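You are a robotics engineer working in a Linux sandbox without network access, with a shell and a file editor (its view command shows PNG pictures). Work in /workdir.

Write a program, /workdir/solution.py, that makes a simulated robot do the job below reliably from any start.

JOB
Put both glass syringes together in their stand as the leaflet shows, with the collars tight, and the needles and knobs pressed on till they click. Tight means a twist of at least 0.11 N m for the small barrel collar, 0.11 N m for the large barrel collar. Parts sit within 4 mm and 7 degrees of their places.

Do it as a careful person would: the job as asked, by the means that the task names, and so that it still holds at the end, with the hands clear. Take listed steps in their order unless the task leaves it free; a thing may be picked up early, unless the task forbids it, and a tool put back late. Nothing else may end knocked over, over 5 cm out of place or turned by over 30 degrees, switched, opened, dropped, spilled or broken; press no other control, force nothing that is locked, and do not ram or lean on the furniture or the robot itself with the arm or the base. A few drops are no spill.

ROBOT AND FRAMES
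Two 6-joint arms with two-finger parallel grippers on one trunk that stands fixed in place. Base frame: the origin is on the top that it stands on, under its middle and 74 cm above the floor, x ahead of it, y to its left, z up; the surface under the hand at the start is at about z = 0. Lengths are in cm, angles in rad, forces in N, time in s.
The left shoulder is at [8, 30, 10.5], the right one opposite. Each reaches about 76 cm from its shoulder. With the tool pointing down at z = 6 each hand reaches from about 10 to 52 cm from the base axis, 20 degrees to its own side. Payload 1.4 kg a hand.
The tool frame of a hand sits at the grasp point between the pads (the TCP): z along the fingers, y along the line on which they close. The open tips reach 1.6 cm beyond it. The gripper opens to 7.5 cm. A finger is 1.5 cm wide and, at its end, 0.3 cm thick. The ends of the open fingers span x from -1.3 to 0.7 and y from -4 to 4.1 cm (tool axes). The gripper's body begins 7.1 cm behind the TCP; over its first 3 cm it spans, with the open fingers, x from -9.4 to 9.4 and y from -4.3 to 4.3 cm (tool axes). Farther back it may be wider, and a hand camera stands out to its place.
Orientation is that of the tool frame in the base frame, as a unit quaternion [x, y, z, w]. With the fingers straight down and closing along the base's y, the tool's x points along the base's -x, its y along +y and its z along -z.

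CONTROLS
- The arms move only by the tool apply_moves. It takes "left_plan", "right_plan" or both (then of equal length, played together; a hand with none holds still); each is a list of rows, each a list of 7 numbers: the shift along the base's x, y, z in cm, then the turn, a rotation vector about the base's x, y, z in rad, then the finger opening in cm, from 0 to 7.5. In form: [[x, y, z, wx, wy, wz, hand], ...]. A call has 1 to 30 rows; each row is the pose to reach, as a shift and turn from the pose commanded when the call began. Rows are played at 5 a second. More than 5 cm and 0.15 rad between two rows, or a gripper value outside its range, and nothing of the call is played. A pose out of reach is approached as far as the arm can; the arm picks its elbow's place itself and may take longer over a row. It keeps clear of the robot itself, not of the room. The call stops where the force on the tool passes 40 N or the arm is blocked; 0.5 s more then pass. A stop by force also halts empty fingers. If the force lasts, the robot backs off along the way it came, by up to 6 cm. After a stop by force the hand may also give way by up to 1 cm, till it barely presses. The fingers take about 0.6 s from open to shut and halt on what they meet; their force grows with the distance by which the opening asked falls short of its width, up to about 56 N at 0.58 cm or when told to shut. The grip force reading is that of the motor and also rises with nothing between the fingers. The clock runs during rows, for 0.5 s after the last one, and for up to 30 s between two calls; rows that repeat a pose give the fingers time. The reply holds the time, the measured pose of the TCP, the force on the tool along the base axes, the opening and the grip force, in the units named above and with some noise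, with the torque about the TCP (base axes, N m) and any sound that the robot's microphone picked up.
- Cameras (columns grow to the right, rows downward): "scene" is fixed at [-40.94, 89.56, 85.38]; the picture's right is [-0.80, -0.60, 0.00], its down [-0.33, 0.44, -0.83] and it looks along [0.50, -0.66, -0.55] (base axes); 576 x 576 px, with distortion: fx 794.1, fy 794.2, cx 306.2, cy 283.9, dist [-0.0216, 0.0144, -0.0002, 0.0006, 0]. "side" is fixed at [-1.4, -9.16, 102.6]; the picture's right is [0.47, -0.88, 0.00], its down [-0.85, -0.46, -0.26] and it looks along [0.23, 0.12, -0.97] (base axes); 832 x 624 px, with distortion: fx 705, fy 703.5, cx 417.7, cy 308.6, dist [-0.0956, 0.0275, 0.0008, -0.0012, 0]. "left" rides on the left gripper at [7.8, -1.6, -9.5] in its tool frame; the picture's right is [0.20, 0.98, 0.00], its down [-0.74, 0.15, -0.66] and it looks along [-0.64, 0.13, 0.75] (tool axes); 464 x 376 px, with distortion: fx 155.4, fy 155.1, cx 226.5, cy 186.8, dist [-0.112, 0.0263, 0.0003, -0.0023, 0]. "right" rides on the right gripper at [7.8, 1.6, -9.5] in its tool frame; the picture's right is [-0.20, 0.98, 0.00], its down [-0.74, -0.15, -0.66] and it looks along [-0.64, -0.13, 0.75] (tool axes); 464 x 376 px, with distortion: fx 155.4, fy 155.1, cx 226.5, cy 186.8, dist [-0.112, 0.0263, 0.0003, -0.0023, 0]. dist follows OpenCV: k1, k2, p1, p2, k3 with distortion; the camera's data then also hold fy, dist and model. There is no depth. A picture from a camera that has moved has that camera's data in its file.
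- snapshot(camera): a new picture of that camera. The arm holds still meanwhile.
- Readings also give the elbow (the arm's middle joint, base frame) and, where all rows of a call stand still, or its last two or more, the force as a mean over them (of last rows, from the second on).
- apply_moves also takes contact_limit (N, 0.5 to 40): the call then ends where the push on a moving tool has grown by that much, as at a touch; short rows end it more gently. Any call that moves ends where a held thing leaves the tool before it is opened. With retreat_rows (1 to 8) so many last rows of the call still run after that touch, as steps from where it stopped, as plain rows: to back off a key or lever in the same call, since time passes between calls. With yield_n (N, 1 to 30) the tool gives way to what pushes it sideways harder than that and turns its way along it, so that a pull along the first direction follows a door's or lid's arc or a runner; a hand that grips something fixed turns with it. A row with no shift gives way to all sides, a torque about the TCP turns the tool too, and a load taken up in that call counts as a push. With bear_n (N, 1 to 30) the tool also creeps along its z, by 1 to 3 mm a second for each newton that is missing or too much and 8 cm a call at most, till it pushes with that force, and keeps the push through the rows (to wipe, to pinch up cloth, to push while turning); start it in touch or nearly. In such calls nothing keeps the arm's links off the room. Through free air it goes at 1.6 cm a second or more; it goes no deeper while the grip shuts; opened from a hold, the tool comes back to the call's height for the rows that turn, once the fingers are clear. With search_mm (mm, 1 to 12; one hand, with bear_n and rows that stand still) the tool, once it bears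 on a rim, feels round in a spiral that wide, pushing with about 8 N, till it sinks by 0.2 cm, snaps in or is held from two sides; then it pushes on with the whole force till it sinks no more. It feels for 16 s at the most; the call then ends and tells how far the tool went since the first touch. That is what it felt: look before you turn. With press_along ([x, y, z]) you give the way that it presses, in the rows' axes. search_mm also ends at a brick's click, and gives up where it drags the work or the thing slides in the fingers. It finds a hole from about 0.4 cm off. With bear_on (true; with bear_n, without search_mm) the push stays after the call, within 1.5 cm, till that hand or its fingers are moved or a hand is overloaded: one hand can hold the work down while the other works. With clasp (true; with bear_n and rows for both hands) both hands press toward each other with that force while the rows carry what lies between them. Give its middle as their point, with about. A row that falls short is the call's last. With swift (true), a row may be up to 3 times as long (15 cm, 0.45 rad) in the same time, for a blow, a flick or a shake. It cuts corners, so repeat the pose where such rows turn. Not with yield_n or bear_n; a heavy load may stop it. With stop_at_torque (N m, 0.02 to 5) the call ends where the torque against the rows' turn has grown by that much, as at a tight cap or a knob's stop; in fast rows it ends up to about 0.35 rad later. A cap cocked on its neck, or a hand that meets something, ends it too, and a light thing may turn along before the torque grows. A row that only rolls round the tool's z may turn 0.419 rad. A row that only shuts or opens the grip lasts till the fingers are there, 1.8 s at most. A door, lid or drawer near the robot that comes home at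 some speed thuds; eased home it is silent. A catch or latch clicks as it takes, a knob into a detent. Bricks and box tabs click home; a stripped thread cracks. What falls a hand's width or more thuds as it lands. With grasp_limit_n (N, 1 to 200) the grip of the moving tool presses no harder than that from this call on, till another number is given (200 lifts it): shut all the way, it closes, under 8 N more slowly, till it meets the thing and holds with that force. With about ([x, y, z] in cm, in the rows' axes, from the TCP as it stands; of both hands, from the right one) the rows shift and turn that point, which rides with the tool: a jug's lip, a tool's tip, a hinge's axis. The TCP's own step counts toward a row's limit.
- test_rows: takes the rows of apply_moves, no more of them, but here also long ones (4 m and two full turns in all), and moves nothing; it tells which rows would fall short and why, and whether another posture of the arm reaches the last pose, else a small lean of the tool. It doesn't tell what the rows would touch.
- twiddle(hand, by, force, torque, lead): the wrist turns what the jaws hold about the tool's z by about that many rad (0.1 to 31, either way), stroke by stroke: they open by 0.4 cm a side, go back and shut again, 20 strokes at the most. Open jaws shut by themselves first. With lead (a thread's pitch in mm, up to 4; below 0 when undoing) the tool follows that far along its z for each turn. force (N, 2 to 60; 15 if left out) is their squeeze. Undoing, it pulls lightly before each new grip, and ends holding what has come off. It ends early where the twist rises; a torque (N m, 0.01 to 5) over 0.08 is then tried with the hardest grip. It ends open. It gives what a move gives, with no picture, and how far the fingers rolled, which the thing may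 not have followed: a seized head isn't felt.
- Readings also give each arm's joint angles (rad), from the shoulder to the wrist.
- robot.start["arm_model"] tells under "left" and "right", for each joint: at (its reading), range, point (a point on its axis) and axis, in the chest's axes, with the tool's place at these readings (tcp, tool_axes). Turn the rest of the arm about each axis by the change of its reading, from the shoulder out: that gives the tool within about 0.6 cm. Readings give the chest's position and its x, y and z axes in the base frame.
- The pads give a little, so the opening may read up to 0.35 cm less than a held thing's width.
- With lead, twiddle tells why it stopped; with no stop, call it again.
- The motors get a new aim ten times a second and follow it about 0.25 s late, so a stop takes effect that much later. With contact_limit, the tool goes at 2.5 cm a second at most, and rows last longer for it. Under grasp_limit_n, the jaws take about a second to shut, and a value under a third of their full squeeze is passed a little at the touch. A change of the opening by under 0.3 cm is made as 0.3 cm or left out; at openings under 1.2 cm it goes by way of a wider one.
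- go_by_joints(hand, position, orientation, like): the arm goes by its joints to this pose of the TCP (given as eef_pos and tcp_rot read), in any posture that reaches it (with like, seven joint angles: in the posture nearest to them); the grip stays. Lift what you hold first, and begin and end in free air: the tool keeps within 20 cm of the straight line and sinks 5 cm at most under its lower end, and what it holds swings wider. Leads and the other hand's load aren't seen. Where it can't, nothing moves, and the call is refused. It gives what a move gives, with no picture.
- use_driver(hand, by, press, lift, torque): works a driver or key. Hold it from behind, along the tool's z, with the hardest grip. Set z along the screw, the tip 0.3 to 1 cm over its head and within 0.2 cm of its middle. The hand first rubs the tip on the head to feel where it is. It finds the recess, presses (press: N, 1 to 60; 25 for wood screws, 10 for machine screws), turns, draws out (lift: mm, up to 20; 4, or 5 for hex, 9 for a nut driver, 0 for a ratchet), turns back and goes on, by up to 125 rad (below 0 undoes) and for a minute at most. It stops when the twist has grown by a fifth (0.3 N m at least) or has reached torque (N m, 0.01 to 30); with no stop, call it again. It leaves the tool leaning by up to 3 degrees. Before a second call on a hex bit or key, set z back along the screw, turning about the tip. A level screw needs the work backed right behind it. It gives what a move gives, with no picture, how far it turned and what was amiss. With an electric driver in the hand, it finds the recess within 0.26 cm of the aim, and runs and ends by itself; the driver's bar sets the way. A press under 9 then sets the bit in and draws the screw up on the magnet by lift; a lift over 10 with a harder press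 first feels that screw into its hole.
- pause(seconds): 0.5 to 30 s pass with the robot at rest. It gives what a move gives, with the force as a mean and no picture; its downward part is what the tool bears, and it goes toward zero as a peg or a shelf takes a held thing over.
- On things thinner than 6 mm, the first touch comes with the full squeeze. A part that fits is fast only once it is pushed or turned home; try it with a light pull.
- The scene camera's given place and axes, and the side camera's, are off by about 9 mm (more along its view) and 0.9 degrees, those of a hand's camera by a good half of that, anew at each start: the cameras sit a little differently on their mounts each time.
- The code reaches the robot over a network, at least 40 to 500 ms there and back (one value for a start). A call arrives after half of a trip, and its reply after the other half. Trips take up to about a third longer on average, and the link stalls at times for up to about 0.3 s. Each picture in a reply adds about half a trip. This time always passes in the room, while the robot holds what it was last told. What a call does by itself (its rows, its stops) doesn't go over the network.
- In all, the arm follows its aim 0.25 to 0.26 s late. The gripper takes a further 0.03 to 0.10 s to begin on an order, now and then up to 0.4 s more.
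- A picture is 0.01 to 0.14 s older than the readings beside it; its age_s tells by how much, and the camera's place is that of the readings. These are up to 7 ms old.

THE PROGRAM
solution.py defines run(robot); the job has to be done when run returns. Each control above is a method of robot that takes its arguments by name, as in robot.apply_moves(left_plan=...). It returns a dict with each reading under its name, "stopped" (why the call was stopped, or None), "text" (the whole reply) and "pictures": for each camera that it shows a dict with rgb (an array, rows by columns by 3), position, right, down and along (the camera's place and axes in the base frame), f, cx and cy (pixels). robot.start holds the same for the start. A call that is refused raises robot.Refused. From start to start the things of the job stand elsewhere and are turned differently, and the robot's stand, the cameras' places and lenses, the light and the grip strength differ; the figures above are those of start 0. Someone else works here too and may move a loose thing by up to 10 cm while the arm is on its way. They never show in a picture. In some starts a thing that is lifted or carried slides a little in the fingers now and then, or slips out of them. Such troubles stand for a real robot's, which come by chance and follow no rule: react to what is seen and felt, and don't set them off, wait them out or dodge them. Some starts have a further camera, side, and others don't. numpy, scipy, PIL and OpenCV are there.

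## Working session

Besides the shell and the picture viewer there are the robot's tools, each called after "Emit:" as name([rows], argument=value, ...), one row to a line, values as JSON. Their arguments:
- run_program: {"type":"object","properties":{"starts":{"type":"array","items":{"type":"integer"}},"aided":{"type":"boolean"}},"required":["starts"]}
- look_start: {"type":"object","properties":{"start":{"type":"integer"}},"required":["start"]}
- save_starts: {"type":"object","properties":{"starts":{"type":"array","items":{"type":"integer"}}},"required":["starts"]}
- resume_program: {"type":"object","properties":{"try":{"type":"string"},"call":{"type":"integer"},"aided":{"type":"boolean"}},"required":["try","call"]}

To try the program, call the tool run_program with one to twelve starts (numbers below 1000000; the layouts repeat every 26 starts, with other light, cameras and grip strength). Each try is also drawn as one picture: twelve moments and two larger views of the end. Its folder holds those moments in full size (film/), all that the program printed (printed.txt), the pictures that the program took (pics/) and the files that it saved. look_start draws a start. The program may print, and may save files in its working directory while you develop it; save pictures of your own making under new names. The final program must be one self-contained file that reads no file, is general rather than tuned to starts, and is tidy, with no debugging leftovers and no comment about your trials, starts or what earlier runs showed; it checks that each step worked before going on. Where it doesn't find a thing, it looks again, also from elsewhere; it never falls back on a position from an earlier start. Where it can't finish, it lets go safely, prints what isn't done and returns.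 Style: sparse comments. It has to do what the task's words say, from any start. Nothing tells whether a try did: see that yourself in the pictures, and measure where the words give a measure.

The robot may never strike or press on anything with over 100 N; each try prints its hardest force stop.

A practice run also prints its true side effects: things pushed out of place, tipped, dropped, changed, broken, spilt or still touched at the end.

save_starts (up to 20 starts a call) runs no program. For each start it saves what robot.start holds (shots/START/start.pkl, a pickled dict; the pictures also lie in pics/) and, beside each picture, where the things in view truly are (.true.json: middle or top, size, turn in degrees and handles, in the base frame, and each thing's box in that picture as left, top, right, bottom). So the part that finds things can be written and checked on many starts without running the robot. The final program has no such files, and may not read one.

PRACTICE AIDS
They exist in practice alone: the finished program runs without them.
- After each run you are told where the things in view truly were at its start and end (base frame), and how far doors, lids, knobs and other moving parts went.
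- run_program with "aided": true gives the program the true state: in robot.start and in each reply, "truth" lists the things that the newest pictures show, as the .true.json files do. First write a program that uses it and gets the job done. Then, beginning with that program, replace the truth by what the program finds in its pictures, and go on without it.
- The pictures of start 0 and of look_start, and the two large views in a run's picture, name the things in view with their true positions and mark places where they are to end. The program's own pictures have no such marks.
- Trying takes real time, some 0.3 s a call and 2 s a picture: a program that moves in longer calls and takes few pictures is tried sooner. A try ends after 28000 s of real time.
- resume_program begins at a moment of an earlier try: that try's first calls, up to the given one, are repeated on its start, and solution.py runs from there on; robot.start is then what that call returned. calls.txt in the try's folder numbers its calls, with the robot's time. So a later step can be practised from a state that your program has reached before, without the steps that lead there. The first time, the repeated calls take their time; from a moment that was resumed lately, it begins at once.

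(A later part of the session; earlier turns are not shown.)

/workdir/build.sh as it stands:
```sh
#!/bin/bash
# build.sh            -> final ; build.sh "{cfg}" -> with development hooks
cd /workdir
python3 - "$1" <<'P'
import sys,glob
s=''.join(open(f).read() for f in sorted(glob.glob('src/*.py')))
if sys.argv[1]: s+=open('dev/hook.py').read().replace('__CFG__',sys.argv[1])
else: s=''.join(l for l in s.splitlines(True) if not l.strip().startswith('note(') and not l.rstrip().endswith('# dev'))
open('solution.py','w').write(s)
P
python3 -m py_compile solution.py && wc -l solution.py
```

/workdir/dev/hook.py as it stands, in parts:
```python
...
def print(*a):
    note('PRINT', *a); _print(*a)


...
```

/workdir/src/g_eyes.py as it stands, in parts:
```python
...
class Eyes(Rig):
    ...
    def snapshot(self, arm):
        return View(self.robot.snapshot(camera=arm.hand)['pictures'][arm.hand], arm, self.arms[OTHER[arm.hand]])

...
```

View /workdir/dev/m100.png

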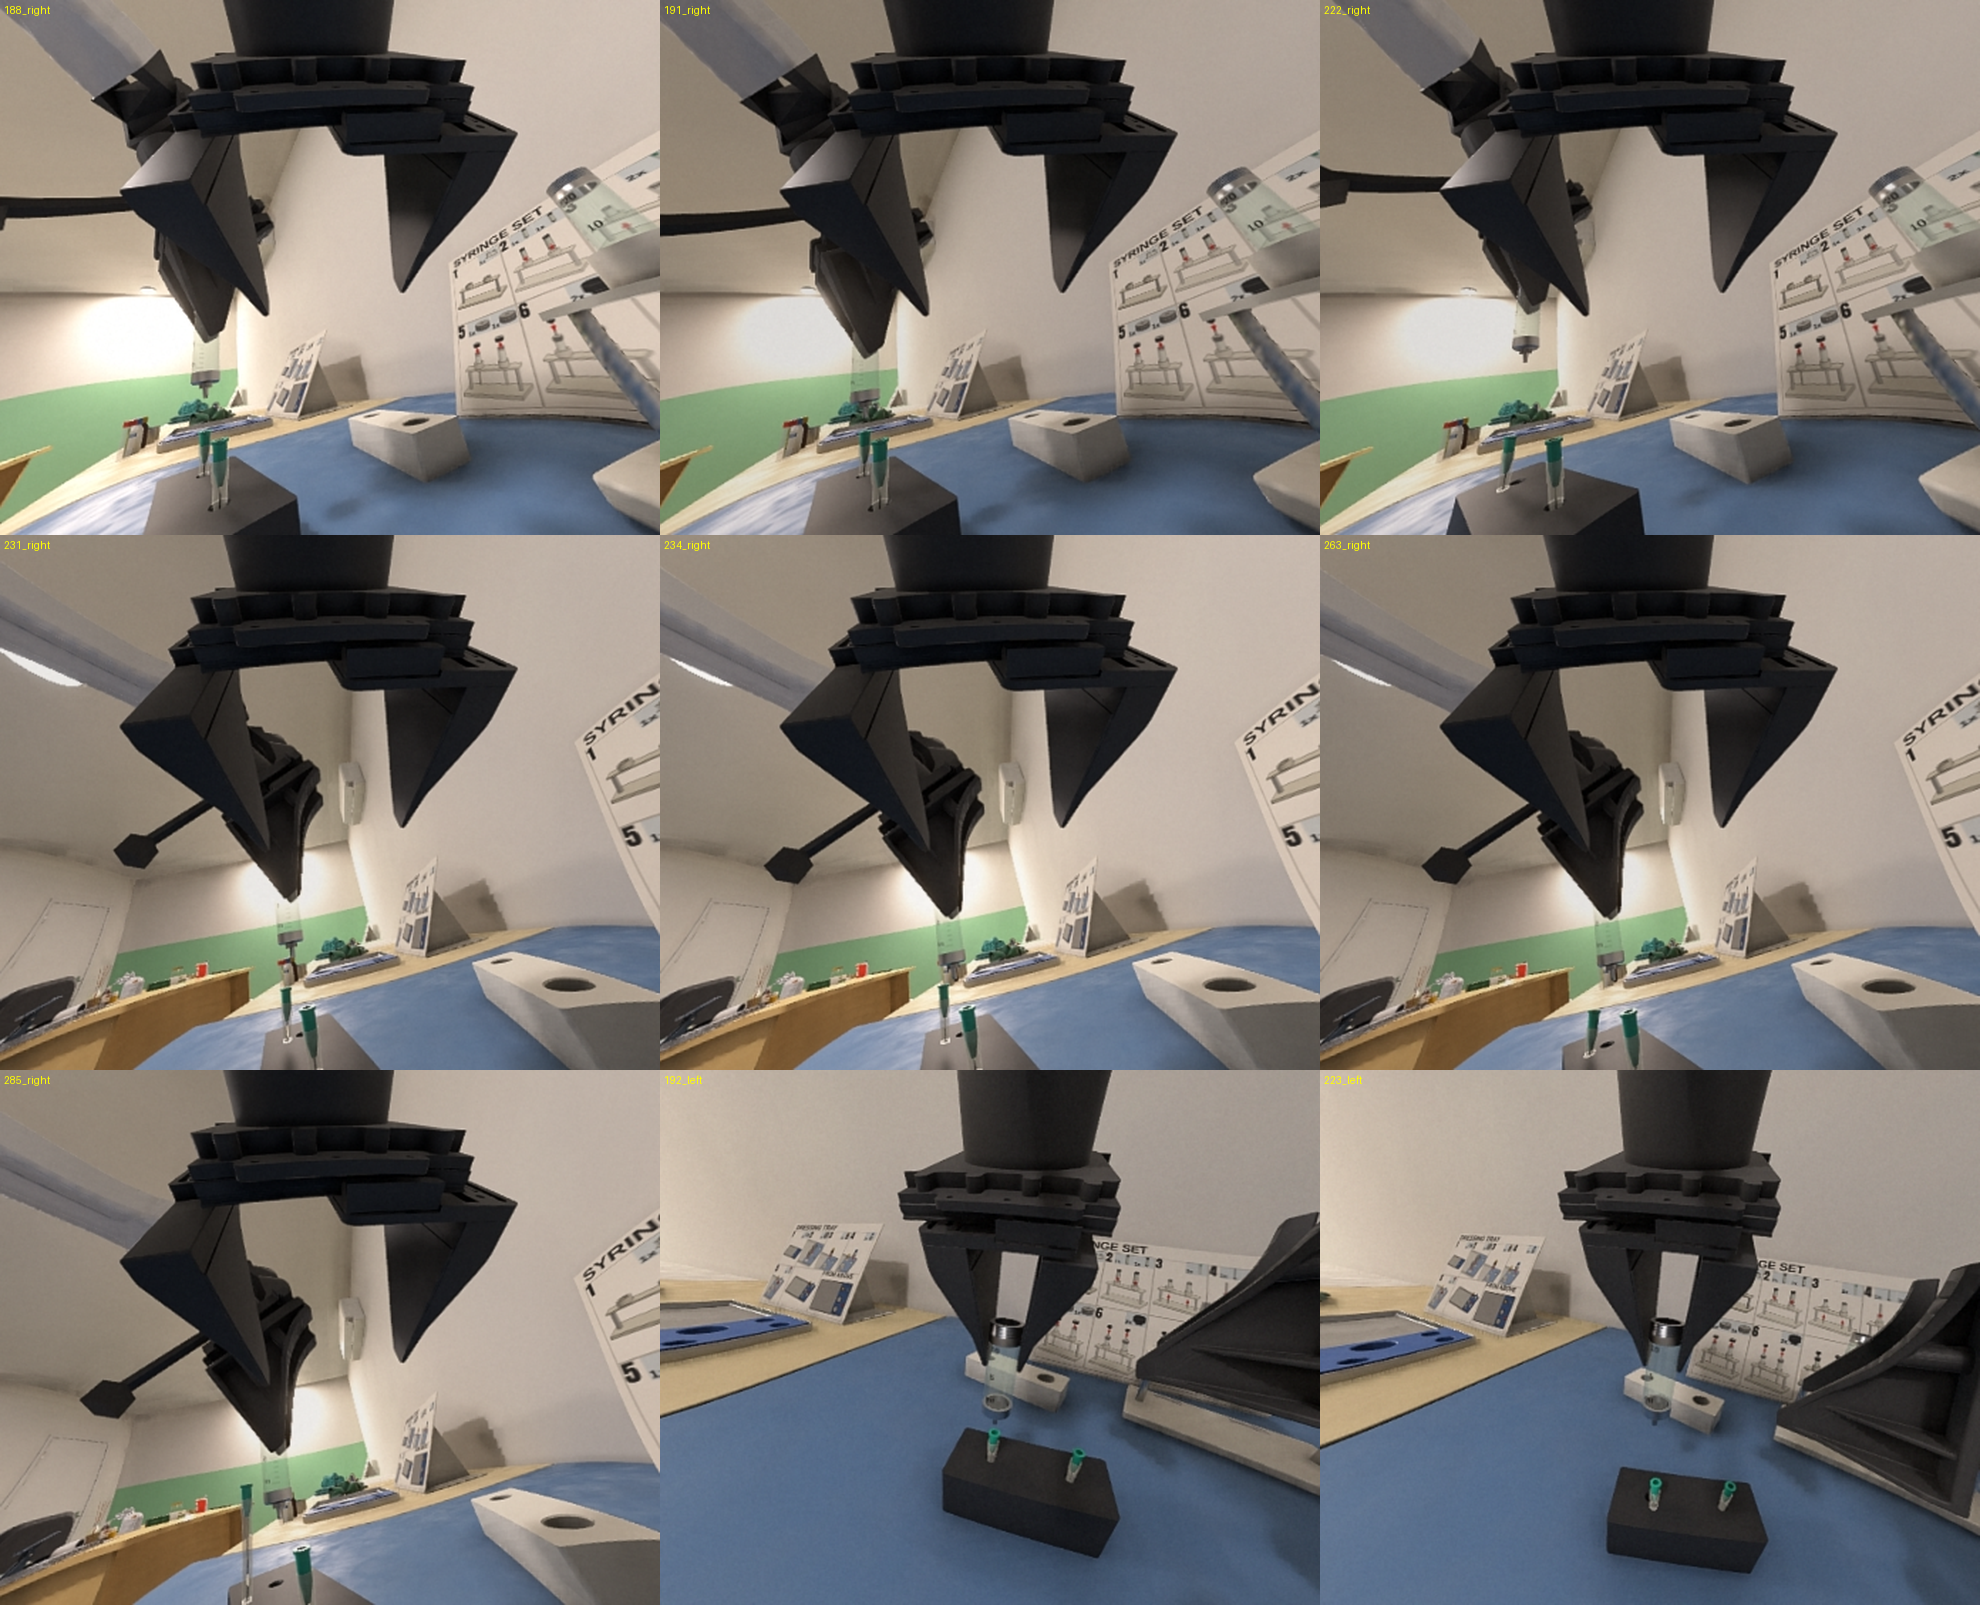

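```bash
cd /workdir && cat src/g_eyes.py
```

```text
# ---------------------------------------------------------------- looking

ON_TABLE = ('stand', 'plunger block', 'barrel block', 'needle block', 'large collar', 'small collar', 'small knob', 'large knob')


class Eyes(Rig):
    def __init__(self, robot):
        super().__init__(robot)
        self.first = {hand: View(robot.start['pictures'][hand], arm, self.arms[OTHER[hand]]) for hand, arm in self.arms.items()}
        self.surveyed = False

    def snapshot(self, arm):
        return View(self.robot.snapshot(camera=arm.hand)['pictures'][arm.hand], arm, self.arms[OTHER[arm.hand]])

    def lookout(self, arm, wanted, earlier):
        """Link angles whose picture adds most to what the earlier views show of the table."""
        u, n = self.random.uniform, 1500
        turn, r = -SIDE[arm.hand] * u(-.9, 1.6, n), u(20, 46, n)
        links = arm.reach(pivot(arm.hand) * [1, 1, 0] + np.c_[r * np.cos(turn), r * np.sin(turn), u(15, 24, n)],
                          aim(turn + u(-1.3, 1.3, n), u(8, 30, n) * DEG))
        links = links[arm.leeway(links) > .06][:400]
        links = links[self.space(arm).gap(links) > 3]
        if not len(links):
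            raise Trouble('no free place to look from')

        def worth(view):
            return view.sees(TABLE_CELLS, 12)[0] * np.minimum(1, (33 / norm(TABLE_CELLS - view.eye)) ** 2)

        shown = [(worth(view), unit(TABLE_CELLS - view.eye)) for view in earlier]
        wanted = wanted * np.exp(-sum(w for w, _ in shown))
        probe, gains = copy.copy(self.first[arm.hand]), []
        probe.depth = np.where(probe.depth > 0, 1e3, 0)
        for q in links:
            probe.eye, probe.axes = arm.lens(q)
            new, rays = worth(probe), unit(TABLE_CELLS - probe.eye)
            for w, old in shown:
                new *= 1 - .8 * w * np.exp(-(norm(rays - old) / .4) ** 2)
            gains.append(wanted @ (1 - np.exp(-new)) * math.exp(-.15 * arm.dislike(q)))
        return links[np.argmax(gains)]

    def sweep(self, arm, views, openings, wanted=np.ones(len(TABLE_CELLS))):
        for opening in openings:
            with contextlib.suppress(Trouble):
                self.grip(arm, opening, 10)
                self.travel(arm, self.lookout(arm, wanted, views))
                views.append(self.snapshot(arm))

    def survey(self):
        """Looks over the table with both hands, learns the arms' errors and finds every thing."""
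        scene, views = self.scene, []
        self.unfold()
        level = list(self.first.values())
        for arm in self.arms.values():
            level.append(self.snapshot(arm))
            self.sweep(arm, views, (7.5, 4, 7.5, 2, 0, 7.5))
            self.park(arm)
        views += level
        for view in views:
            fit_hand(view)
        match_views(views, self.belief)
        for view in views:
            view.mask_robot()
        find_table(scene, views)
        _, foot, yaw = candidates(scene, scene['leaflet'], views, 1)[0]
        scene['leaflet'].put(None, foot, rot(2, yaw), np.zeros(6))
        for name in ON_TABLE:
            find(scene, scene[name], views)
        self.find_missing()
        for name in ('barrel block', 'plunger block', 'stand'):
            self.tell_ends(scene[name], views)
        self.surveyed = True

    def find_missing(self):
        """Looks for whatever is not where it was believed: first near there, then all over the table."""
        for turn in range(4):
            missing = [self.scene[name] for name in ON_TABLE if not self.scene[name].found]
            if not missing:
                return
            note('looking for', [t.name for t in missing])
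            views, wanted = [], np.ones(len(TABLE_CELLS))
            if turn < 2 and missing[0].ever_found:
                wanted = np.exp(-(norm(TABLE_CELLS - missing[0].point(0)) / 13) ** 2)
            for arm in self.arms.values():
                if not arm.held:
                    self.sweep(arm, views, (7.5,) * (2 if wanted.min() < 1 else 5), wanted)
                    self.park(arm)
            for thing in missing:
                find(self.scene, thing, views)
        raise Trouble('cannot find the ' + missing[0].name)

    def tell_ends(self, thing, views):
        """Settles which end of a block or the stand is the large one, looking closer until it is plain."""
        evidence, sides = sum(ends_evidence(self.scene, thing, view) for view in views), []
        for turn in range(7):
            note('ends of', thing.name, evidence)
            if evidence < 0:
                turn_round(self.scene, thing)
                evidence = -evidence
            if evidence > 18:
                break
            with contextlib.suppress(Trouble):
                end = thing.point(thing.height, SLOT[SIZES[turn % 2]])
                view, = self.observe([self.face(end[None], self.arms.values(), sides, steep=True)], thing)
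                sides.append(thing.point(0) - view.eye)
                evidence += ends_evidence(self.scene, thing, view)
            self.find_missing()

    def viewpoint(self, arm, points, across, steep, keep_clear):
        """Score and link angles of the best place to see the points from, across the directions given."""
        target, u, n = points.mean(0), self.random.uniform, 4000
        heading, slope, far = u(-math.pi, math.pi, n), u(15, 50 if steep else 95, n) * DEG, u(12, 36, n)
        R = aim(heading + u(-.5, .5, n), slope - u(0, 30, n) * DEG)
        links = arm.reach(target - far[:, None] * aim(heading, slope)[..., 2] - R @ arm.lens_place, R)
        links = np.vstack([arm.links, links[arm.leeway(links) > .08]])
        p, R = arm.pose(links)
        rays = target - p - R @ arm.lens_place
        score = -.13 * norm(rays) - arm.dislike(links) * .6 - .004 * norm((links - arm.links) * JOINT_COST)
        for side in across:
            score += 3 / len(across) * np.minimum(abs(np.cross(unit(rays), unit(side * [1, 1, 0]))[:, 2]), .8)
        score[0] += .3
        space, probe, best = self.space(arm), copy.copy(self.first[arm.hand]), (-99, None)
        other = self.arms[OTHER[arm.hand]].spheres(load=NO_LOAD)
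        for i in np.argsort(-score):
            if score[i] < best[0]:
                break
            probe.eye, probe.axes = arm.lens(links[i])
            near = points + 1.7 * unit((probe.eye - points) * [1, 1, 0]) + .1 * UP
            if (not probe.at(probe.depth, probe.project(points)).all() or norm(probe.project(points) - probe.centre).max() > 150
                    or segment_gap(other, np.tile(probe.eye, (len(near), 1)), near).min() < .15):
                continue
            gap = space.gap(links[i:i + 1])[0]
            if keep_clear is not None:
                gap = min(gap, mutual_gap(arm.spheres(links[i]), keep_clear) - 1)
            if gap > 1.8 and not self.scene.hides(near, probe.eye).any():
                squeeze = space.gap(np.linspace(arm.links, links[i], 9)[3:]).min()
                fair = score[i] - .3 * max(4 - gap, 0) - .4 * np.clip(2 - squeeze, 0, 4)
                best = max(best, (fair, links[i]), key=lambda option: option[0])
        return best

    def face(self, points, arms, across=(), steep=False, keep_clear=None):
        """Brings a free hand's camera to where it shows the points; returns that hand."""
        for _ in range(3):
            options = [(*self.viewpoint(arm, points, across, steep, keep_clear), arm) for arm in arms if not arm.held]
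            _, links, arm = max(options, key=lambda option: option[0], default=(0, None, None))
            if links is None:
                continue
            with contextlib.suppress(Trouble):
                if abs(links - arm.links).max() > .01:
                    self.travel(arm, links, may_ask=False)
                return arm
        raise Trouble('no free place to look from')

    def observe(self, arms, *needed):
        """Fits the belief to new pictures of these hands, and makes sure that they show the needed things."""
        views = [self.snapshot(arm) for arm in arms]
        self.fit_standing(views)
        for arm in self.arms.values():
            if arm.held:
                self.fit_held(views, arm)
            self.weigh(arm)
        for thing in needed:
            if thing.known and self.shown(views, thing) < .28:
                thing.root.found = False
            if not thing.known:
                raise Trouble('the %s is not where it was' % thing.name)
        return views

    def shown(self, views, thing, enough=10, otherwise=1):
        """How well the nearby views show a thing where it is believed, if they show enough of its edge points."""
        near = [view for view in views if norm(thing.point(0) - view.eye) < 42]
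        support = np.concatenate([np.zeros(0)] + [self.scene.support(view, [thing], lengthwise=False)[0] for view in near])
        return support.mean() if len(support) > enough else otherwise

    def shown_better(self, views, thing, holder, z, x):
        """Believes a thing to sit in a holder instead, if the views show it better there."""
        before, parent, turn, saved = self.shown(views, thing), thing.parent, thing.turn, self.belief.save()
        thing.seat(holder, z, x, spread_of(.04, .02, 1), 2)
        if self.shown(views, thing, otherwise=0) > before + .1:
            return True
        thing.parent, thing.turn = parent, turn
        self.belief.restore(saved)
        return False

    def fit_standing(self, views):
        """A thing on the table that the views do not show near its place counts as missing."""
        things = [t for t in self.scene.known() if t.kind != 'leaflet' and isinstance(t.root, Thing)]
        roots, astray = [t for t in things if t.parent is None], []
        saved = self.belief.save()
        for turn in range(3):
            self.belief.restore(saved)
            for thing in roots:
                thing.wander(.8 if thing in astray else .04)
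            for view in views:
                self.belief.loosen(view.arm.jitter, 12 * JITTER * (len(astray) > 1))
                self.scene.fit(view, [t for t in things if t.known])
            astray = [t for t in roots if t.found and self.shown(views, t, 40 if t.oblong else 14) < .38]
            if not astray:
                return
            for thing in astray:
                note('astray:', thing.name, turn)
                thing.found = turn == 0

    def fit_held(self, views, arm):
        """The held part may have slid or swung between the fingers: keeps the account that fits best."""
        part, saved, trials = arm.held, self.belief.save(), []
        family, grip = self.scene.family(part), (arm.pose()[0] - part.point(0)) @ part.frame()[1][:, 2]
        for slide in (None, 0, -.6, -1.2, -1.8, .5):
            self.belief.restore(saved)
            if slide is not None:
                part.shift(slide)
                part.loosen(vec(.2, .02, .3, .3 * DEG, 4 * DEG, 0), grip - slide)
            cost = sum(self.scene.fit(view, family) for view in views) + 4 * (slide is not None)
            gain = sum((np.concatenate(self.scene.support(view, family)) - .5).sum() for view in views)
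            trials.append((gain - cost, self.belief.save()))
        note('   held', [t[0] for t in trials])
        self.belief.restore(max(trials, key=lambda trial: trial[0])[1])

    def weigh(self, arm):
        """Notes the room that the held part takes, in tool axes."""
        arm.load = NO_LOAD
        if arm.held:
            p, R = arm.pose()
            S = np.vstack([t.spheres() for t in self.scene.family(arm.held)])
            arm.load = np.c_[(S[:, :3] - p) @ R, S[:, 3]]
```

```bash
cd /workdir && ./build.sh "dict(guard=3000, until='fit needle (small)', max_calls=200)"
```

```text
2304 solution.py
```

Emit:
run_program(starts=[100], aided=true)

```text
start 100: the program ran to its end; ended at 294 s after 190 calls; force stops 0; side effects: sy barrel small is still touched; picture: runs/036_start100/film.png
truly, at the start (base frame, cm): syringe stand middle [42.1, 16.7, 5.9], turned 75.0 degrees; small syringe barrel middle [42.8, 49.8, 4.1], turned -103.0 degrees; small syringe plunger middle [36.8, -0.9, 5.2], turned -78.0 degrees; large syringe barrel middle [40.7, 40.1, 4.7], turned -103.0 degrees; large syringe plunger middle [38.9, -10.7, 5.8], turned -78.0 degrees; capped syringe needle middle [23.1, 42.1, 3.8], turned -84.0 degrees; small barrel collar middle [23.6, 10.6, 0.7], turned -73.0 degrees; thumb knob middle [55.4, -5.5, 0.8], turned -63.0 degrees; capped syringe needle middle [23.7, 36.2, 3.8], turned -84.0 degrees; large barrel collar middle [18.2, -0.3, 0.7], turned -101.0 degrees; thumb knob middle [17.0, -16.8, 0.8], turned 52.0 degrees; barrel block middle [41.8, 45.0, 1.7], turned -103.0 degrees; needle block middle [23.4, 39.2, 2.2], turned -84.0 degrees; leaflet middle [62.0, 23.4, 13.3], turned -92.0 degrees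; plunger block middle [37.8, -5.8, 0.8], turned -78.0 degrees
truly, at the end (base frame, cm): syringe stand middle [42.1, 16.7, 5.9], turned 75.0 degrees; small syringe barrel middle [23.0, 42.1, 15.9], turned -126.0 degrees; small syringe plunger middle [36.8, -0.9, 5.2], turned -78.0 degrees; large syringe barrel middle [43.4, 21.6, 12.9], turned -132.0 degrees; large syringe plunger middle [38.9, -10.7, 5.8], turned -78.0 degrees; capped syringe needle middle [23.1, 42.1, 9.7], turned -88.0 degrees; small barrel collar middle [23.6, 10.6, 0.7], turned -73.0 degrees; thumb knob middle [55.4, -5.5, 0.8], turned -63.0 degrees; capped syringe needle middle [23.7, 36.2, 3.8], turned -84.0 degrees; large barrel collar middle [18.2, -0.3, 0.7], turned -101.0 degrees; thumb knob middle [17.0, -16.8, 0.8], turned 52.0 degrees; needle block middle [23.4, 39.2, 2.2], turned -84.0 degrees; barrel block middle [41.7, 44.9, 1.7], turned -103.0 degrees; leaflet middle [62.0, 23.4, 13.3], turned -92.0 degrees
done 4 ['fit needle (small)'] calls 190 real 203
```

```bash
cd /workdir && sed -n '/DONE seat barrel (large)/,$p' runs/036_start100/log.txt | cut -c1-330; diff <(cut -d' ' -f1- runs/036_start100/calls.txt) <(head -190 runs/035_start100/calls.txt) | head -20
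```

```text
[139 227s] === DONE seat barrel (large)
[139 227s] plan small barrel left 1.35 [[30.00 -30.00] [30.00 7.50] [30.00 -30.00]]
[143 235s]    see left sbar 0.71/75 [-0.7 -0.6 0. ] | lbar 0.77/88 [-0.6 -0.6 -0. ]
[145 237s]    see left ssta 0.64/483 [-0.7 -0.5 0. ] | sbar 0.72/84 [-0.7 -0.6 0. ] | lbar 0.80/92 [-0.6 -0.6 -0. ]
[150 243s]    glide miss [-0.02 -0.03 -0.03] [-0.    0.13  0.04] lag [ 0.06 -0.12 -0.05]
[152 247s]    width 1.88
[160 259s]    held [29.45 26.03 24.28 -17.91 -18.15 24.81]
[160 259s]    see left nblo 0.77/123 [-0.6 -0.4 0. ] | sbar 0.75/120 [-0.5 -0.4 0.1]t179 | snee 0.82/24 [-0.6 -0.4 -0.1] | lnee 0.81/24 [-0.6 -0.4 -0.1]
[161 265s]    watchers 2
[163 265s]    held [52.44 48.53 -0.69 -3.10 -46.62 47.41]
[163 265s]    see right nblo 0.78/82 [-0.6 -0.5 0. ] | sbar 0.77/77 [-0.5 -0.4 0.1]t179 | snee 0.80/30 [-0.6 -0.4 -0.1] | lnee 0.80/32 [-0.6 -0.5 -0.1]
[163 265s]    see left nblo 0.77/123 [-0.6 -0.5 0. ] | sbar 0.77/120 [-0.5 -0.4 0.1]t179 | snee 0.82/24 [-0.6 -0.4 -0.1] | lnee 0.82/24 [-0.6 -0.5 -0.1]
[165 269s]    glide miss [0.07 0.05 0.04] [ 0.18 -0.26 -0.07] lag [-0.19 -0.17 -0.11]
[167 269s]    held [55.79 51.74 13.41 13.68 -3.08 50.90]
[167 269s]    see right nblo 0.78/82 [-0.6 -0.5 0. ] | sbar 0.80/78 [-0.5 -0.5 0.1]t179 | snee 0.78/30 [-0.6 -0.4 -0.1] | lnee 0.79/32 [-0.6 -0.5 -0.1]
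[167 269s]    see left nblo 0.77/127 [-0.6 -0.5 0. ] | sbar 0.78/117 [-0.5 -0.5 0.1]t179 | snee 0.80/24 [-0.6 -0.4 -0.1] | lnee 0.81/24 [-0.6 -0.5 -0.1]
[169 272s]    glide miss [-0.04 -0.01  0.02] [-0.16  0.31  0.11] lag [0.1  0.12 0.13]
[170 273s]    lower -0.10/0.07(1;0.05)
[174 277s]    lower -0.01/0.11(1;0.07) 0.08/0.22(2;0.13) 0.14/0.37(4;0.09) 0.17/0.54(4;0.11)
[176 279s]      press 3: 0.17 (4; 0.12; 0.2)
[177 280s]      press 6: 0.19 (6; 0.04; 0.5)
[178 281s]      press 9: 0.33 (8; 0.01; 0.4)
[179 283s]    !! None snap
[179 283s]      press 12: 0.55 (11; 0.02; 0.5)
[180 284s]      press 6: 0.60 (5; 0.04; 0.2)
[181 285s]      press 0: 0.58 (1; 0.05; 0.1)
[190 293s]    held [68.75 68.04 19.49 -7.13 -17.03 66.90]
[190 293s]    see right nblo 0.79/83 [-0.6 -0.5 0. ] | sbar 0.77/61 [-0.5 -0.4 0.1]t179 | snee 0.76/57 [-0.6 -0.4 0.1]t179 | lnee 0.79/32 [-0.6 -0.5 -0.1]
[190 293s]    see left nblo 0.77/110 [-0.6 -0.5 0. ] | sbar 0.75/110 [-0.5 -0.4 0.1]t179 | snee 0.80/44 [-0.6 -0.4 0.1]t179 | lnee 0.82/24 [-0.6 -0.5 -0.1]
[190 293s] === DONE fit needle (small)
[190 293s] PRINT done 4 [fit needle (small)] calls 190 real 203
8,10c8,10
< 8 14.0 s snapshot
< 9 17.1 s apply_moves
< 10 19.7 s apply_moves
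---
> 8 14.1 s snapshot
> 9 17.2 s apply_moves
> 10 19.6 s apply_moves
16c16
< 16 32.1 s apply_moves
---
> 16 32.2 s apply_moves
19,20c19,20
< 19 40.1 s apply_moves
< 20 40.3 s snapshot
---
> 19 40.2 s apply_moves
> 20 40.5 s snapshot
27,32c27,32
< 27 56.2 s apply_moves
```

```bash
cd /workdir && cat > solution.py <<'P'
def run(robot):
    s = robot.start
    print({k: s[k] for k in ('t', 'left_eef_pos', 'left_ft_force', 'left_opening', 'heard', 'stopped') if k in s})
    r = robot.snapshot(camera='right')
    r = robot.snapshot(camera='left')
    for t in r.get('truth', []):
        if 'needle' in t['name'] or 'small syringe barrel' in t['name']:
            print(t['name'], t['centre'], t['yaw'], t['tilt'])
P
```

```text
(no output)
```

Emit:
resume_program(try="035_start100", call=178, aided=true)

```text
start 100: the program ran to its end; ended at 285 s after 2 calls; force stops 0; side effects: sy barrel small is still touched; sy barrel small does not stay where it was left; picture: runs/037_start100/film.png
truly, at the start (base frame, cm): syringe stand middle [42.1, 16.7, 5.9], turned 75.0 degrees; small syringe barrel middle [42.8, 49.8, 4.1], turned -103.0 degrees; small syringe plunger middle [36.8, -0.9, 5.2], turned -78.0 degrees; large syringe barrel middle [40.7, 40.1, 4.7], turned -103.0 degrees; large syringe plunger middle [38.9, -10.7, 5.8], turned -78.0 degrees; capped syringe needle middle [23.1, 42.1, 3.8], turned -84.0 degrees; small barrel collar middle [23.6, 10.6, 0.7], turned -73.0 degrees; thumb knob middle [55.4, -5.5, 0.8], turned -63.0 degrees; capped syringe needle middle [23.7, 36.2, 3.8], turned -84.0 degrees; large barrel collar middle [18.2, -0.3, 0.7], turned -101.0 degrees; thumb knob middle [17.0, -16.8, 0.8], turned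 52.0 degrees; barrel block middle [41.8, 45.0, 1.7], turned -103.0 degrees; needle block middle [23.4, 39.2, 2.2], turned -84.0 degrees; leaflet middle [62.0, 23.4, 13.3], turned -92.0 degrees; plunger block middle [37.8, -5.8, 0.8], turned -78.0 degrees
truly, at the end (base frame, cm): syringe stand middle [42.1, 16.7, 5.9], turned 75.0 degrees; small syringe barrel middle [23.0, 42.3, 10.0], turned -126.0 degrees; small syringe plunger middle [36.8, -0.9, 5.2], turned -78.0 degrees; large syringe barrel middle [43.4, 21.6, 12.9], turned -132.0 degrees; large syringe plunger middle [38.9, -10.7, 5.8], turned -78.0 degrees; capped syringe needle middle [22.4, 41.9, 3.6], turned -85.0 degrees; small barrel collar middle [23.6, 10.6, 0.7], turned -73.0 degrees; thumb knob middle [55.4, -5.5, 0.8], turned -63.0 degrees; capped syringe needle middle [23.7, 36.3, 3.8], turned -86.0 degrees; large barrel collar middle [18.2, -0.3, 0.7], turned -101.0 degrees; thumb knob middle [17.0, -16.8, 0.8], turned 52.0 degrees; needle block middle [23.4, 39.3, 2.2], turned -83.0 degrees; barrel block middle [41.7, 44.9, 1.7], turned -103.0 degrees; leaflet middle [62.0, 23.4, 13.3], turned -92.0 degrees; plunger block middle [37.8, -5.8, 0.8], turned -78.0 degrees
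{'t': 284.2, 'left_eef_pos': [22.72, 42.39, 12.2], 'left_ft_force': [0.1, 0.8, 0.8], 'left_opening': 1.88, 'stopped': None}
small syringe barrel [23.1, 42.3, 10.0] -126.0 180
capped syringe needle [22.4, 41.9, 3.6] -85.0 166
capped syringe needle [23.7, 36.3, 3.8] -86.0 179
needle block [23.4, 39.3, 2.2] -83.0 0
```

Emit:
resume_program(try="035_start100", call=175, aided=true)

```text
start 100: the program ran to its end; ended at 282 s after 2 calls; force stops 0; side effects: sy barrel small is still touched; picture: runs/038_start100/film.png
truly, at the start (base frame, cm): syringe stand middle [42.1, 16.7, 5.9], turned 75.0 degrees; small syringe barrel middle [42.8, 49.8, 4.1], turned -103.0 degrees; small syringe plunger middle [36.8, -0.9, 5.2], turned -78.0 degrees; large syringe barrel middle [40.7, 40.1, 4.7], turned -103.0 degrees; large syringe plunger middle [38.9, -10.7, 5.8], turned -78.0 degrees; capped syringe needle middle [23.1, 42.1, 3.8], turned -84.0 degrees; small barrel collar middle [23.6, 10.6, 0.7], turned -73.0 degrees; thumb knob middle [55.4, -5.5, 0.8], turned -63.0 degrees; capped syringe needle middle [23.7, 36.2, 3.8], turned -84.0 degrees; large barrel collar middle [18.2, -0.3, 0.7], turned -101.0 degrees; thumb knob middle [17.0, -16.8, 0.8], turned 52.0 degrees; barrel block middle [41.8, 45.0, 1.7], turned -103.0 degrees; needle block middle [23.4, 39.2, 2.2], turned -84.0 degrees; leaflet middle [62.0, 23.4, 13.3], turned -92.0 degrees; plunger block middle [37.8, -5.8, 0.8], turned -78.0 degrees
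truly, at the end (base frame, cm): syringe stand middle [42.1, 16.7, 5.9], turned 75.0 degrees; small syringe barrel middle [23.1, 42.3, 10.2], turned -126.0 degrees; small syringe plunger middle [36.8, -0.9, 5.2], turned -78.0 degrees; large syringe barrel middle [43.4, 21.6, 12.9], turned -132.0 degrees; large syringe plunger middle [38.9, -10.7, 5.8], turned -78.0 degrees; capped syringe needle middle [22.5, 42.0, 3.7], turned -84.0 degrees; small barrel collar middle [23.6, 10.6, 0.7], turned -73.0 degrees; thumb knob middle [55.4, -5.5, 0.8], turned -63.0 degrees; capped syringe needle middle [23.7, 36.3, 3.8], turned -87.0 degrees; large barrel collar middle [18.2, -0.3, 0.7], turned -101.0 degrees; thumb knob middle [17.0, -16.8, 0.8], turned 52.0 degrees; needle block middle [23.4, 39.3, 2.2], turned -84.0 degrees; barrel block middle [41.7, 44.9, 1.7], turned -103.0 degrees; leaflet middle [62.0, 23.4, 13.3], turned -92.0 degrees; plunger block middle [37.8, -5.8, 0.8], turned -78.0 degrees
{'t': 281.1, 'left_eef_pos': [22.69, 42.48, 12.39], 'left_ft_force': [0.9, -1.7, 0.7], 'left_opening': 1.88, 'stopped': None}
small syringe barrel [23.1, 42.3, 10.2] -126.0 179
capped syringe needle [22.5, 42.0, 3.7] -84.0 167
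capped syringe needle [23.7, 36.3, 3.8] -87.0 179
needle block [23.4, 39.3, 2.2] -84.0 0
```

Emit:
resume_program(try="035_start100", call=177, aided=true)

```text
start 100: the program ran to its end; ended at 284 s after 2 calls; force stops 0; side effects: sy barrel small is still touched; picture: runs/039_start100/film.png
truly, at the start (base frame, cm): syringe stand middle [42.1, 16.7, 5.9], turned 75.0 degrees; small syringe barrel middle [42.8, 49.8, 4.1], turned -103.0 degrees; small syringe plunger middle [36.8, -0.9, 5.2], turned -78.0 degrees; large syringe barrel middle [40.7, 40.1, 4.7], turned -103.0 degrees; large syringe plunger middle [38.9, -10.7, 5.8], turned -78.0 degrees; capped syringe needle middle [23.1, 42.1, 3.8], turned -84.0 degrees; small barrel collar middle [23.6, 10.6, 0.7], turned -73.0 degrees; thumb knob middle [55.4, -5.5, 0.8], turned -63.0 degrees; capped syringe needle middle [23.7, 36.2, 3.8], turned -84.0 degrees; large barrel collar middle [18.2, -0.3, 0.7], turned -101.0 degrees; thumb knob middle [17.0, -16.8, 0.8], turned 52.0 degrees; barrel block middle [41.8, 45.0, 1.7], turned -103.0 degrees; needle block middle [23.4, 39.2, 2.2], turned -84.0 degrees; leaflet middle [62.0, 23.4, 13.3], turned -92.0 degrees; plunger block middle [37.8, -5.8, 0.8], turned -78.0 degrees
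truly, at the end (base frame, cm): syringe stand middle [42.1, 16.7, 5.9], turned 75.0 degrees; small syringe barrel middle [23.1, 42.3, 10.1], turned -125.0 degrees; small syringe plunger middle [36.8, -0.9, 5.2], turned -78.0 degrees; large syringe barrel middle [43.4, 21.6, 12.9], turned -132.0 degrees; large syringe plunger middle [38.9, -10.7, 5.8], turned -78.0 degrees; capped syringe needle middle [22.5, 42.0, 3.6], turned -86.0 degrees; small barrel collar middle [23.6, 10.6, 0.7], turned -73.0 degrees; thumb knob middle [55.4, -5.5, 0.8], turned -63.0 degrees; capped syringe needle middle [23.7, 36.3, 3.8], turned -86.0 degrees; large barrel collar middle [18.2, -0.3, 0.7], turned -101.0 degrees; thumb knob middle [17.0, -16.8, 0.8], turned 52.0 degrees; needle block middle [23.4, 39.3, 2.2], turned -83.0 degrees; barrel block middle [41.7, 44.9, 1.7], turned -103.0 degrees; leaflet middle [62.0, 23.4, 13.3], turned -92.0 degrees; plunger block middle [37.8, -5.8, 0.8], turned -78.0 degrees
{'t': 283.1, 'left_eef_pos': [22.7, 42.44, 12.31], 'left_ft_force': [-0.8, -1.1, -0.6], 'left_opening': 1.88, 'stopped': None}
small syringe barrel [23.1, 42.3, 10.1] -125.0 179
capped syringe needle [22.5, 42.0, 3.6] -85.0 166
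capped syringe needle [23.7, 36.3, 3.8] -86.0 179
needle block [23.4, 39.3, 2.2] -83.0 0
```

Emit:
resume_program(try="035_start100", call=170, aided=true)

```text
start 100: the program ran to its end; ended at 277 s after 2 calls; force stops 0; side effects: sy barrel small is still touched; picture: runs/040_start100/film.png
truly, at the start (base frame, cm): syringe stand middle [42.1, 16.7, 5.9], turned 75.0 degrees; small syringe barrel middle [42.8, 49.8, 4.1], turned -103.0 degrees; small syringe plunger middle [36.8, -0.9, 5.2], turned -78.0 degrees; large syringe barrel middle [40.7, 40.1, 4.7], turned -103.0 degrees; large syringe plunger middle [38.9, -10.7, 5.8], turned -78.0 degrees; capped syringe needle middle [23.1, 42.1, 3.8], turned -84.0 degrees; small barrel collar middle [23.6, 10.6, 0.7], turned -73.0 degrees; thumb knob middle [55.4, -5.5, 0.8], turned -63.0 degrees; capped syringe needle middle [23.7, 36.2, 3.8], turned -84.0 degrees; large barrel collar middle [18.2, -0.3, 0.7], turned -101.0 degrees; thumb knob middle [17.0, -16.8, 0.8], turned 52.0 degrees; barrel block middle [41.8, 45.0, 1.7], turned -103.0 degrees; needle block middle [23.4, 39.2, 2.2], turned -84.0 degrees; leaflet middle [62.0, 23.4, 13.3], turned -92.0 degrees; plunger block middle [37.8, -5.8, 0.8], turned -78.0 degrees
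truly, at the end (base frame, cm): syringe stand middle [42.1, 16.7, 5.9], turned 75.0 degrees; small syringe barrel middle [23.3, 42.3, 10.6], turned -125.0 degrees; small syringe plunger middle [36.8, -0.9, 5.2], turned -78.0 degrees; large syringe barrel middle [43.4, 21.6, 12.9], turned -132.0 degrees; large syringe plunger middle [38.9, -10.7, 5.8], turned -78.0 degrees; capped syringe needle middle [22.8, 42.0, 3.8], turned -76.0 degrees; small barrel collar middle [23.6, 10.6, 0.7], turned -73.0 degrees; thumb knob middle [55.4, -5.5, 0.8], turned -63.0 degrees; capped syringe needle middle [23.7, 36.2, 3.8], turned -84.0 degrees; large barrel collar middle [18.2, -0.3, 0.7], turned -101.0 degrees; thumb knob middle [17.0, -16.8, 0.8], turned 52.0 degrees; needle block middle [23.4, 39.2, 2.2], turned -84.0 degrees; barrel block middle [41.7, 44.9, 1.7], turned -103.0 degrees; leaflet middle [62.0, 23.4, 13.3], turned -92.0 degrees; plunger block middle [37.8, -5.8, 0.8], turned -78.0 degrees
{'t': 276.3, 'left_eef_pos': [22.9, 42.49, 12.82], 'left_ft_force': [0.0, -0.8, -0.9], 'left_opening': 1.88, 'stopped': None}
small syringe barrel [23.3, 42.3, 10.6] -125.0 178
capped syringe needle [22.8, 42.0, 3.8] -76.0 175
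capped syringe needle [23.7, 36.2, 3.8] -84.0 180
needle block [23.4, 39.2, 2.2] -84.0 0
```

Emit:
resume_program(try="035_start100", call=173, aided=true)

```text
start 100: the program ran to its end; ended at 280 s after 2 calls; force stops 0; side effects: sy barrel small is still touched; picture: runs/041_start100/film.png
truly, at the start (base frame, cm): syringe stand middle [42.1, 16.7, 5.9], turned 75.0 degrees; small syringe barrel middle [42.8, 49.8, 4.1], turned -103.0 degrees; small syringe plunger middle [36.8, -0.9, 5.2], turned -78.0 degrees; large syringe barrel middle [40.7, 40.1, 4.7], turned -103.0 degrees; large syringe plunger middle [38.9, -10.7, 5.8], turned -78.0 degrees; capped syringe needle middle [23.1, 42.1, 3.8], turned -84.0 degrees; small barrel collar middle [23.6, 10.6, 0.7], turned -73.0 degrees; thumb knob middle [55.4, -5.5, 0.8], turned -63.0 degrees; capped syringe needle middle [23.7, 36.2, 3.8], turned -84.0 degrees; large barrel collar middle [18.2, -0.3, 0.7], turned -101.0 degrees; thumb knob middle [17.0, -16.8, 0.8], turned 52.0 degrees; barrel block middle [41.8, 45.0, 1.7], turned -103.0 degrees; needle block middle [23.4, 39.2, 2.2], turned -84.0 degrees; leaflet middle [62.0, 23.4, 13.3], turned -92.0 degrees; plunger block middle [37.8, -5.8, 0.8], turned -78.0 degrees
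truly, at the end (base frame, cm): syringe stand middle [42.1, 16.7, 5.9], turned 75.0 degrees; small syringe barrel middle [23.0, 42.2, 10.5], turned -125.0 degrees; small syringe plunger middle [36.8, -0.9, 5.2], turned -78.0 degrees; large syringe barrel middle [43.4, 21.6, 12.9], turned -132.0 degrees; large syringe plunger middle [38.9, -10.7, 5.8], turned -78.0 degrees; capped syringe needle middle [22.5, 41.9, 3.8], turned -88.0 degrees; small barrel collar middle [23.6, 10.6, 0.7], turned -73.0 degrees; thumb knob middle [55.4, -5.5, 0.8], turned -63.0 degrees; capped syringe needle middle [23.7, 36.3, 3.8], turned -87.0 degrees; large barrel collar middle [18.2, -0.3, 0.7], turned -101.0 degrees; thumb knob middle [17.0, -16.8, 0.8], turned 52.0 degrees; needle block middle [23.4, 39.2, 2.2], turned -84.0 degrees; barrel block middle [41.7, 44.9, 1.7], turned -103.0 degrees; leaflet middle [62.0, 23.4, 13.3], turned -92.0 degrees; plunger block middle [37.8, -5.8, 0.8], turned -78.0 degrees
{'t': 279.1, 'left_eef_pos': [22.75, 42.35, 12.68], 'left_ft_force': [-0.1, -0.7, 2.6], 'left_opening': 1.88, 'stopped': None}
small syringe barrel [23.0, 42.2, 10.5] -125.0 179
capped syringe needle [22.5, 41.9, 3.8] -88.0 169
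capped syringe needle [23.7, 36.3, 3.8] -87.0 179
needle block [23.4, 39.2, 2.2] -84.0 0
```

Emit:
resume_program(try="035_start100", call=164, aided=true)

```text
start 100: the program ran to its end; ended at 271 s after 2 calls; force stops 0; side effects: sy barrel small is still touched; picture: runs/042_start100/film.png
truly, at the start (base frame, cm): syringe stand middle [42.1, 16.7, 5.9], turned 75.0 degrees; small syringe barrel middle [42.8, 49.8, 4.1], turned -103.0 degrees; small syringe plunger middle [36.8, -0.9, 5.2], turned -78.0 degrees; large syringe barrel middle [40.7, 40.1, 4.7], turned -103.0 degrees; large syringe plunger middle [38.9, -10.7, 5.8], turned -78.0 degrees; capped syringe needle middle [23.1, 42.1, 3.8], turned -84.0 degrees; small barrel collar middle [23.6, 10.6, 0.7], turned -73.0 degrees; thumb knob middle [55.4, -5.5, 0.8], turned -63.0 degrees; capped syringe needle middle [23.7, 36.2, 3.8], turned -84.0 degrees; large barrel collar middle [18.2, -0.3, 0.7], turned -101.0 degrees; thumb knob middle [17.0, -16.8, 0.8], turned 52.0 degrees; barrel block middle [41.8, 45.0, 1.7], turned -103.0 degrees; needle block middle [23.4, 39.2, 2.2], turned -84.0 degrees; leaflet middle [62.0, 23.4, 13.3], turned -92.0 degrees; plunger block middle [37.8, -5.8, 0.8], turned -78.0 degrees
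truly, at the end (base frame, cm): syringe stand middle [42.1, 16.7, 5.9], turned 75.0 degrees; small syringe barrel middle [23.1, 42.2, 11.2], turned -125.0 degrees; small syringe plunger middle [36.8, -0.9, 5.2], turned -78.0 degrees; large syringe barrel middle [43.4, 21.6, 12.9], turned -132.0 degrees; large syringe plunger middle [38.9, -10.7, 5.8], turned -78.0 degrees; capped syringe needle middle [23.1, 42.1, 3.8], turned -84.0 degrees; small barrel collar middle [23.6, 10.6, 0.7], turned -73.0 degrees; thumb knob middle [55.4, -5.5, 0.8], turned -63.0 degrees; capped syringe needle middle [23.7, 36.2, 3.8], turned -84.0 degrees; large barrel collar middle [18.2, -0.3, 0.7], turned -101.0 degrees; thumb knob middle [17.0, -16.8, 0.8], turned 52.0 degrees; needle block middle [23.4, 39.2, 2.2], turned -84.0 degrees; barrel block middle [41.7, 44.9, 1.7], turned -103.0 degrees; leaflet middle [62.0, 23.4, 13.3], turned -92.0 degrees; plunger block middle [37.8, -5.8, 0.8], turned -78.0 degrees
{'t': 270.4, 'left_eef_pos': [22.73, 42.39, 13.44], 'left_ft_force': [0.7, 0.7, 1.0], 'left_opening': 1.88, 'stopped': None}
small syringe barrel [23.1, 42.2, 11.2] -125.0 179
capped syringe needle [23.1, 42.1, 3.8] -84.0 180
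capped syringe needle [23.7, 36.2, 3.8] -84.0 180
needle block [23.4, 39.2, 2.2] -84.0 0
```

Emit:
resume_program(try="035_start100", call=167, aided=true)

```text
start 100: the program ran to its end; ended at 274 s after 2 calls; force stops 0; side effects: sy barrel small is still touched; picture: runs/043_start100/film.png
truly, at the start (base frame, cm): syringe stand middle [42.1, 16.7, 5.9], turned 75.0 degrees; small syringe barrel middle [42.8, 49.8, 4.1], turned -103.0 degrees; small syringe plunger middle [36.8, -0.9, 5.2], turned -78.0 degrees; large syringe barrel middle [40.7, 40.1, 4.7], turned -103.0 degrees; large syringe plunger middle [38.9, -10.7, 5.8], turned -78.0 degrees; capped syringe needle middle [23.1, 42.1, 3.8], turned -84.0 degrees; small barrel collar middle [23.6, 10.6, 0.7], turned -73.0 degrees; thumb knob middle [55.4, -5.5, 0.8], turned -63.0 degrees; capped syringe needle middle [23.7, 36.2, 3.8], turned -84.0 degrees; large barrel collar middle [18.2, -0.3, 0.7], turned -101.0 degrees; thumb knob middle [17.0, -16.8, 0.8], turned 52.0 degrees; barrel block middle [41.8, 45.0, 1.7], turned -103.0 degrees; needle block middle [23.4, 39.2, 2.2], turned -84.0 degrees; leaflet middle [62.0, 23.4, 13.3], turned -92.0 degrees; plunger block middle [37.8, -5.8, 0.8], turned -78.0 degrees
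truly, at the end (base frame, cm): syringe stand middle [42.1, 16.7, 5.9], turned 75.0 degrees; small syringe barrel middle [23.1, 42.2, 10.7], turned -126.0 degrees; small syringe plunger middle [36.8, -0.9, 5.2], turned -78.0 degrees; large syringe barrel middle [43.4, 21.6, 12.9], turned -132.0 degrees; large syringe plunger middle [38.9, -10.7, 5.8], turned -78.0 degrees; capped syringe needle middle [23.1, 42.1, 3.8], turned -84.0 degrees; small barrel collar middle [23.6, 10.6, 0.7], turned -73.0 degrees; thumb knob middle [55.4, -5.5, 0.8], turned -63.0 degrees; capped syringe needle middle [23.7, 36.2, 3.8], turned -84.0 degrees; large barrel collar middle [18.2, -0.3, 0.7], turned -101.0 degrees; thumb knob middle [17.0, -16.8, 0.8], turned 52.0 degrees; needle block middle [23.4, 39.2, 2.2], turned -84.0 degrees; barrel block middle [41.7, 44.9, 1.7], turned -103.0 degrees; leaflet middle [62.0, 23.4, 13.3], turned -92.0 degrees; plunger block middle [37.8, -5.8, 0.8], turned -78.0 degrees
{'t': 273.4, 'left_eef_pos': [22.66, 42.44, 12.85], 'left_ft_force': [0.4, -1.2, -1.6], 'left_opening': 1.88, 'stopped': None}
small syringe barrel [23.1, 42.2, 10.7] -126.0 179
capped syringe needle [23.1, 42.1, 3.8] -84.0 180
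capped syringe needle [23.7, 36.2, 3.8] -84.0 180
needle block [23.4, 39.2, 2.2] -84.0 0
```

Emit:
resume_program(try="035_start100", call=169, aided=true)

```text
start 100: the program ran to its end; ended at 276 s after 2 calls; force stops 0; side effects: sy barrel small is still touched; picture: runs/044_start100/film.png
truly, at the start (base frame, cm): syringe stand middle [42.1, 16.7, 5.9], turned 75.0 degrees; small syringe barrel middle [42.8, 49.8, 4.1], turned -103.0 degrees; small syringe plunger middle [36.8, -0.9, 5.2], turned -78.0 degrees; large syringe barrel middle [40.7, 40.1, 4.7], turned -103.0 degrees; large syringe plunger middle [38.9, -10.7, 5.8], turned -78.0 degrees; capped syringe needle middle [23.1, 42.1, 3.8], turned -84.0 degrees; small barrel collar middle [23.6, 10.6, 0.7], turned -73.0 degrees; thumb knob middle [55.4, -5.5, 0.8], turned -63.0 degrees; capped syringe needle middle [23.7, 36.2, 3.8], turned -84.0 degrees; large barrel collar middle [18.2, -0.3, 0.7], turned -101.0 degrees; thumb knob middle [17.0, -16.8, 0.8], turned 52.0 degrees; barrel block middle [41.8, 45.0, 1.7], turned -103.0 degrees; needle block middle [23.4, 39.2, 2.2], turned -84.0 degrees; leaflet middle [62.0, 23.4, 13.3], turned -92.0 degrees; plunger block middle [37.8, -5.8, 0.8], turned -78.0 degrees
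truly, at the end (base frame, cm): syringe stand middle [42.1, 16.7, 5.9], turned 75.0 degrees; small syringe barrel middle [23.3, 42.3, 10.7], turned -126.0 degrees; small syringe plunger middle [36.8, -0.9, 5.2], turned -78.0 degrees; large syringe barrel middle [43.4, 21.6, 12.9], turned -132.0 degrees; large syringe plunger middle [38.9, -10.7, 5.8], turned -78.0 degrees; capped syringe needle middle [22.8, 42.0, 3.9], turned -76.0 degrees; small barrel collar middle [23.6, 10.6, 0.7], turned -73.0 degrees; thumb knob middle [55.4, -5.5, 0.8], turned -63.0 degrees; capped syringe needle middle [23.7, 36.2, 3.8], turned -84.0 degrees; large barrel collar middle [18.2, -0.3, 0.7], turned -101.0 degrees; thumb knob middle [17.0, -16.8, 0.8], turned 52.0 degrees; needle block middle [23.4, 39.2, 2.2], turned -84.0 degrees; barrel block middle [41.7, 44.9, 1.7], turned -103.0 degrees; leaflet middle [62.0, 23.4, 13.3], turned -92.0 degrees; plunger block middle [37.8, -5.8, 0.8], turned -78.0 degrees
{'t': 275.3, 'left_eef_pos': [22.96, 42.48, 12.84], 'left_ft_force': [0.6, 0.6, 0.4], 'left_opening': 1.88, 'stopped': None}
small syringe barrel [23.3, 42.3, 10.7] -126.0 178
capped syringe needle [22.8, 42.0, 3.9] -76.0 175
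capped syringe needle [23.7, 36.2, 3.8] -84.0 180
needle block [23.4, 39.2, 2.2] -84.0 0
```

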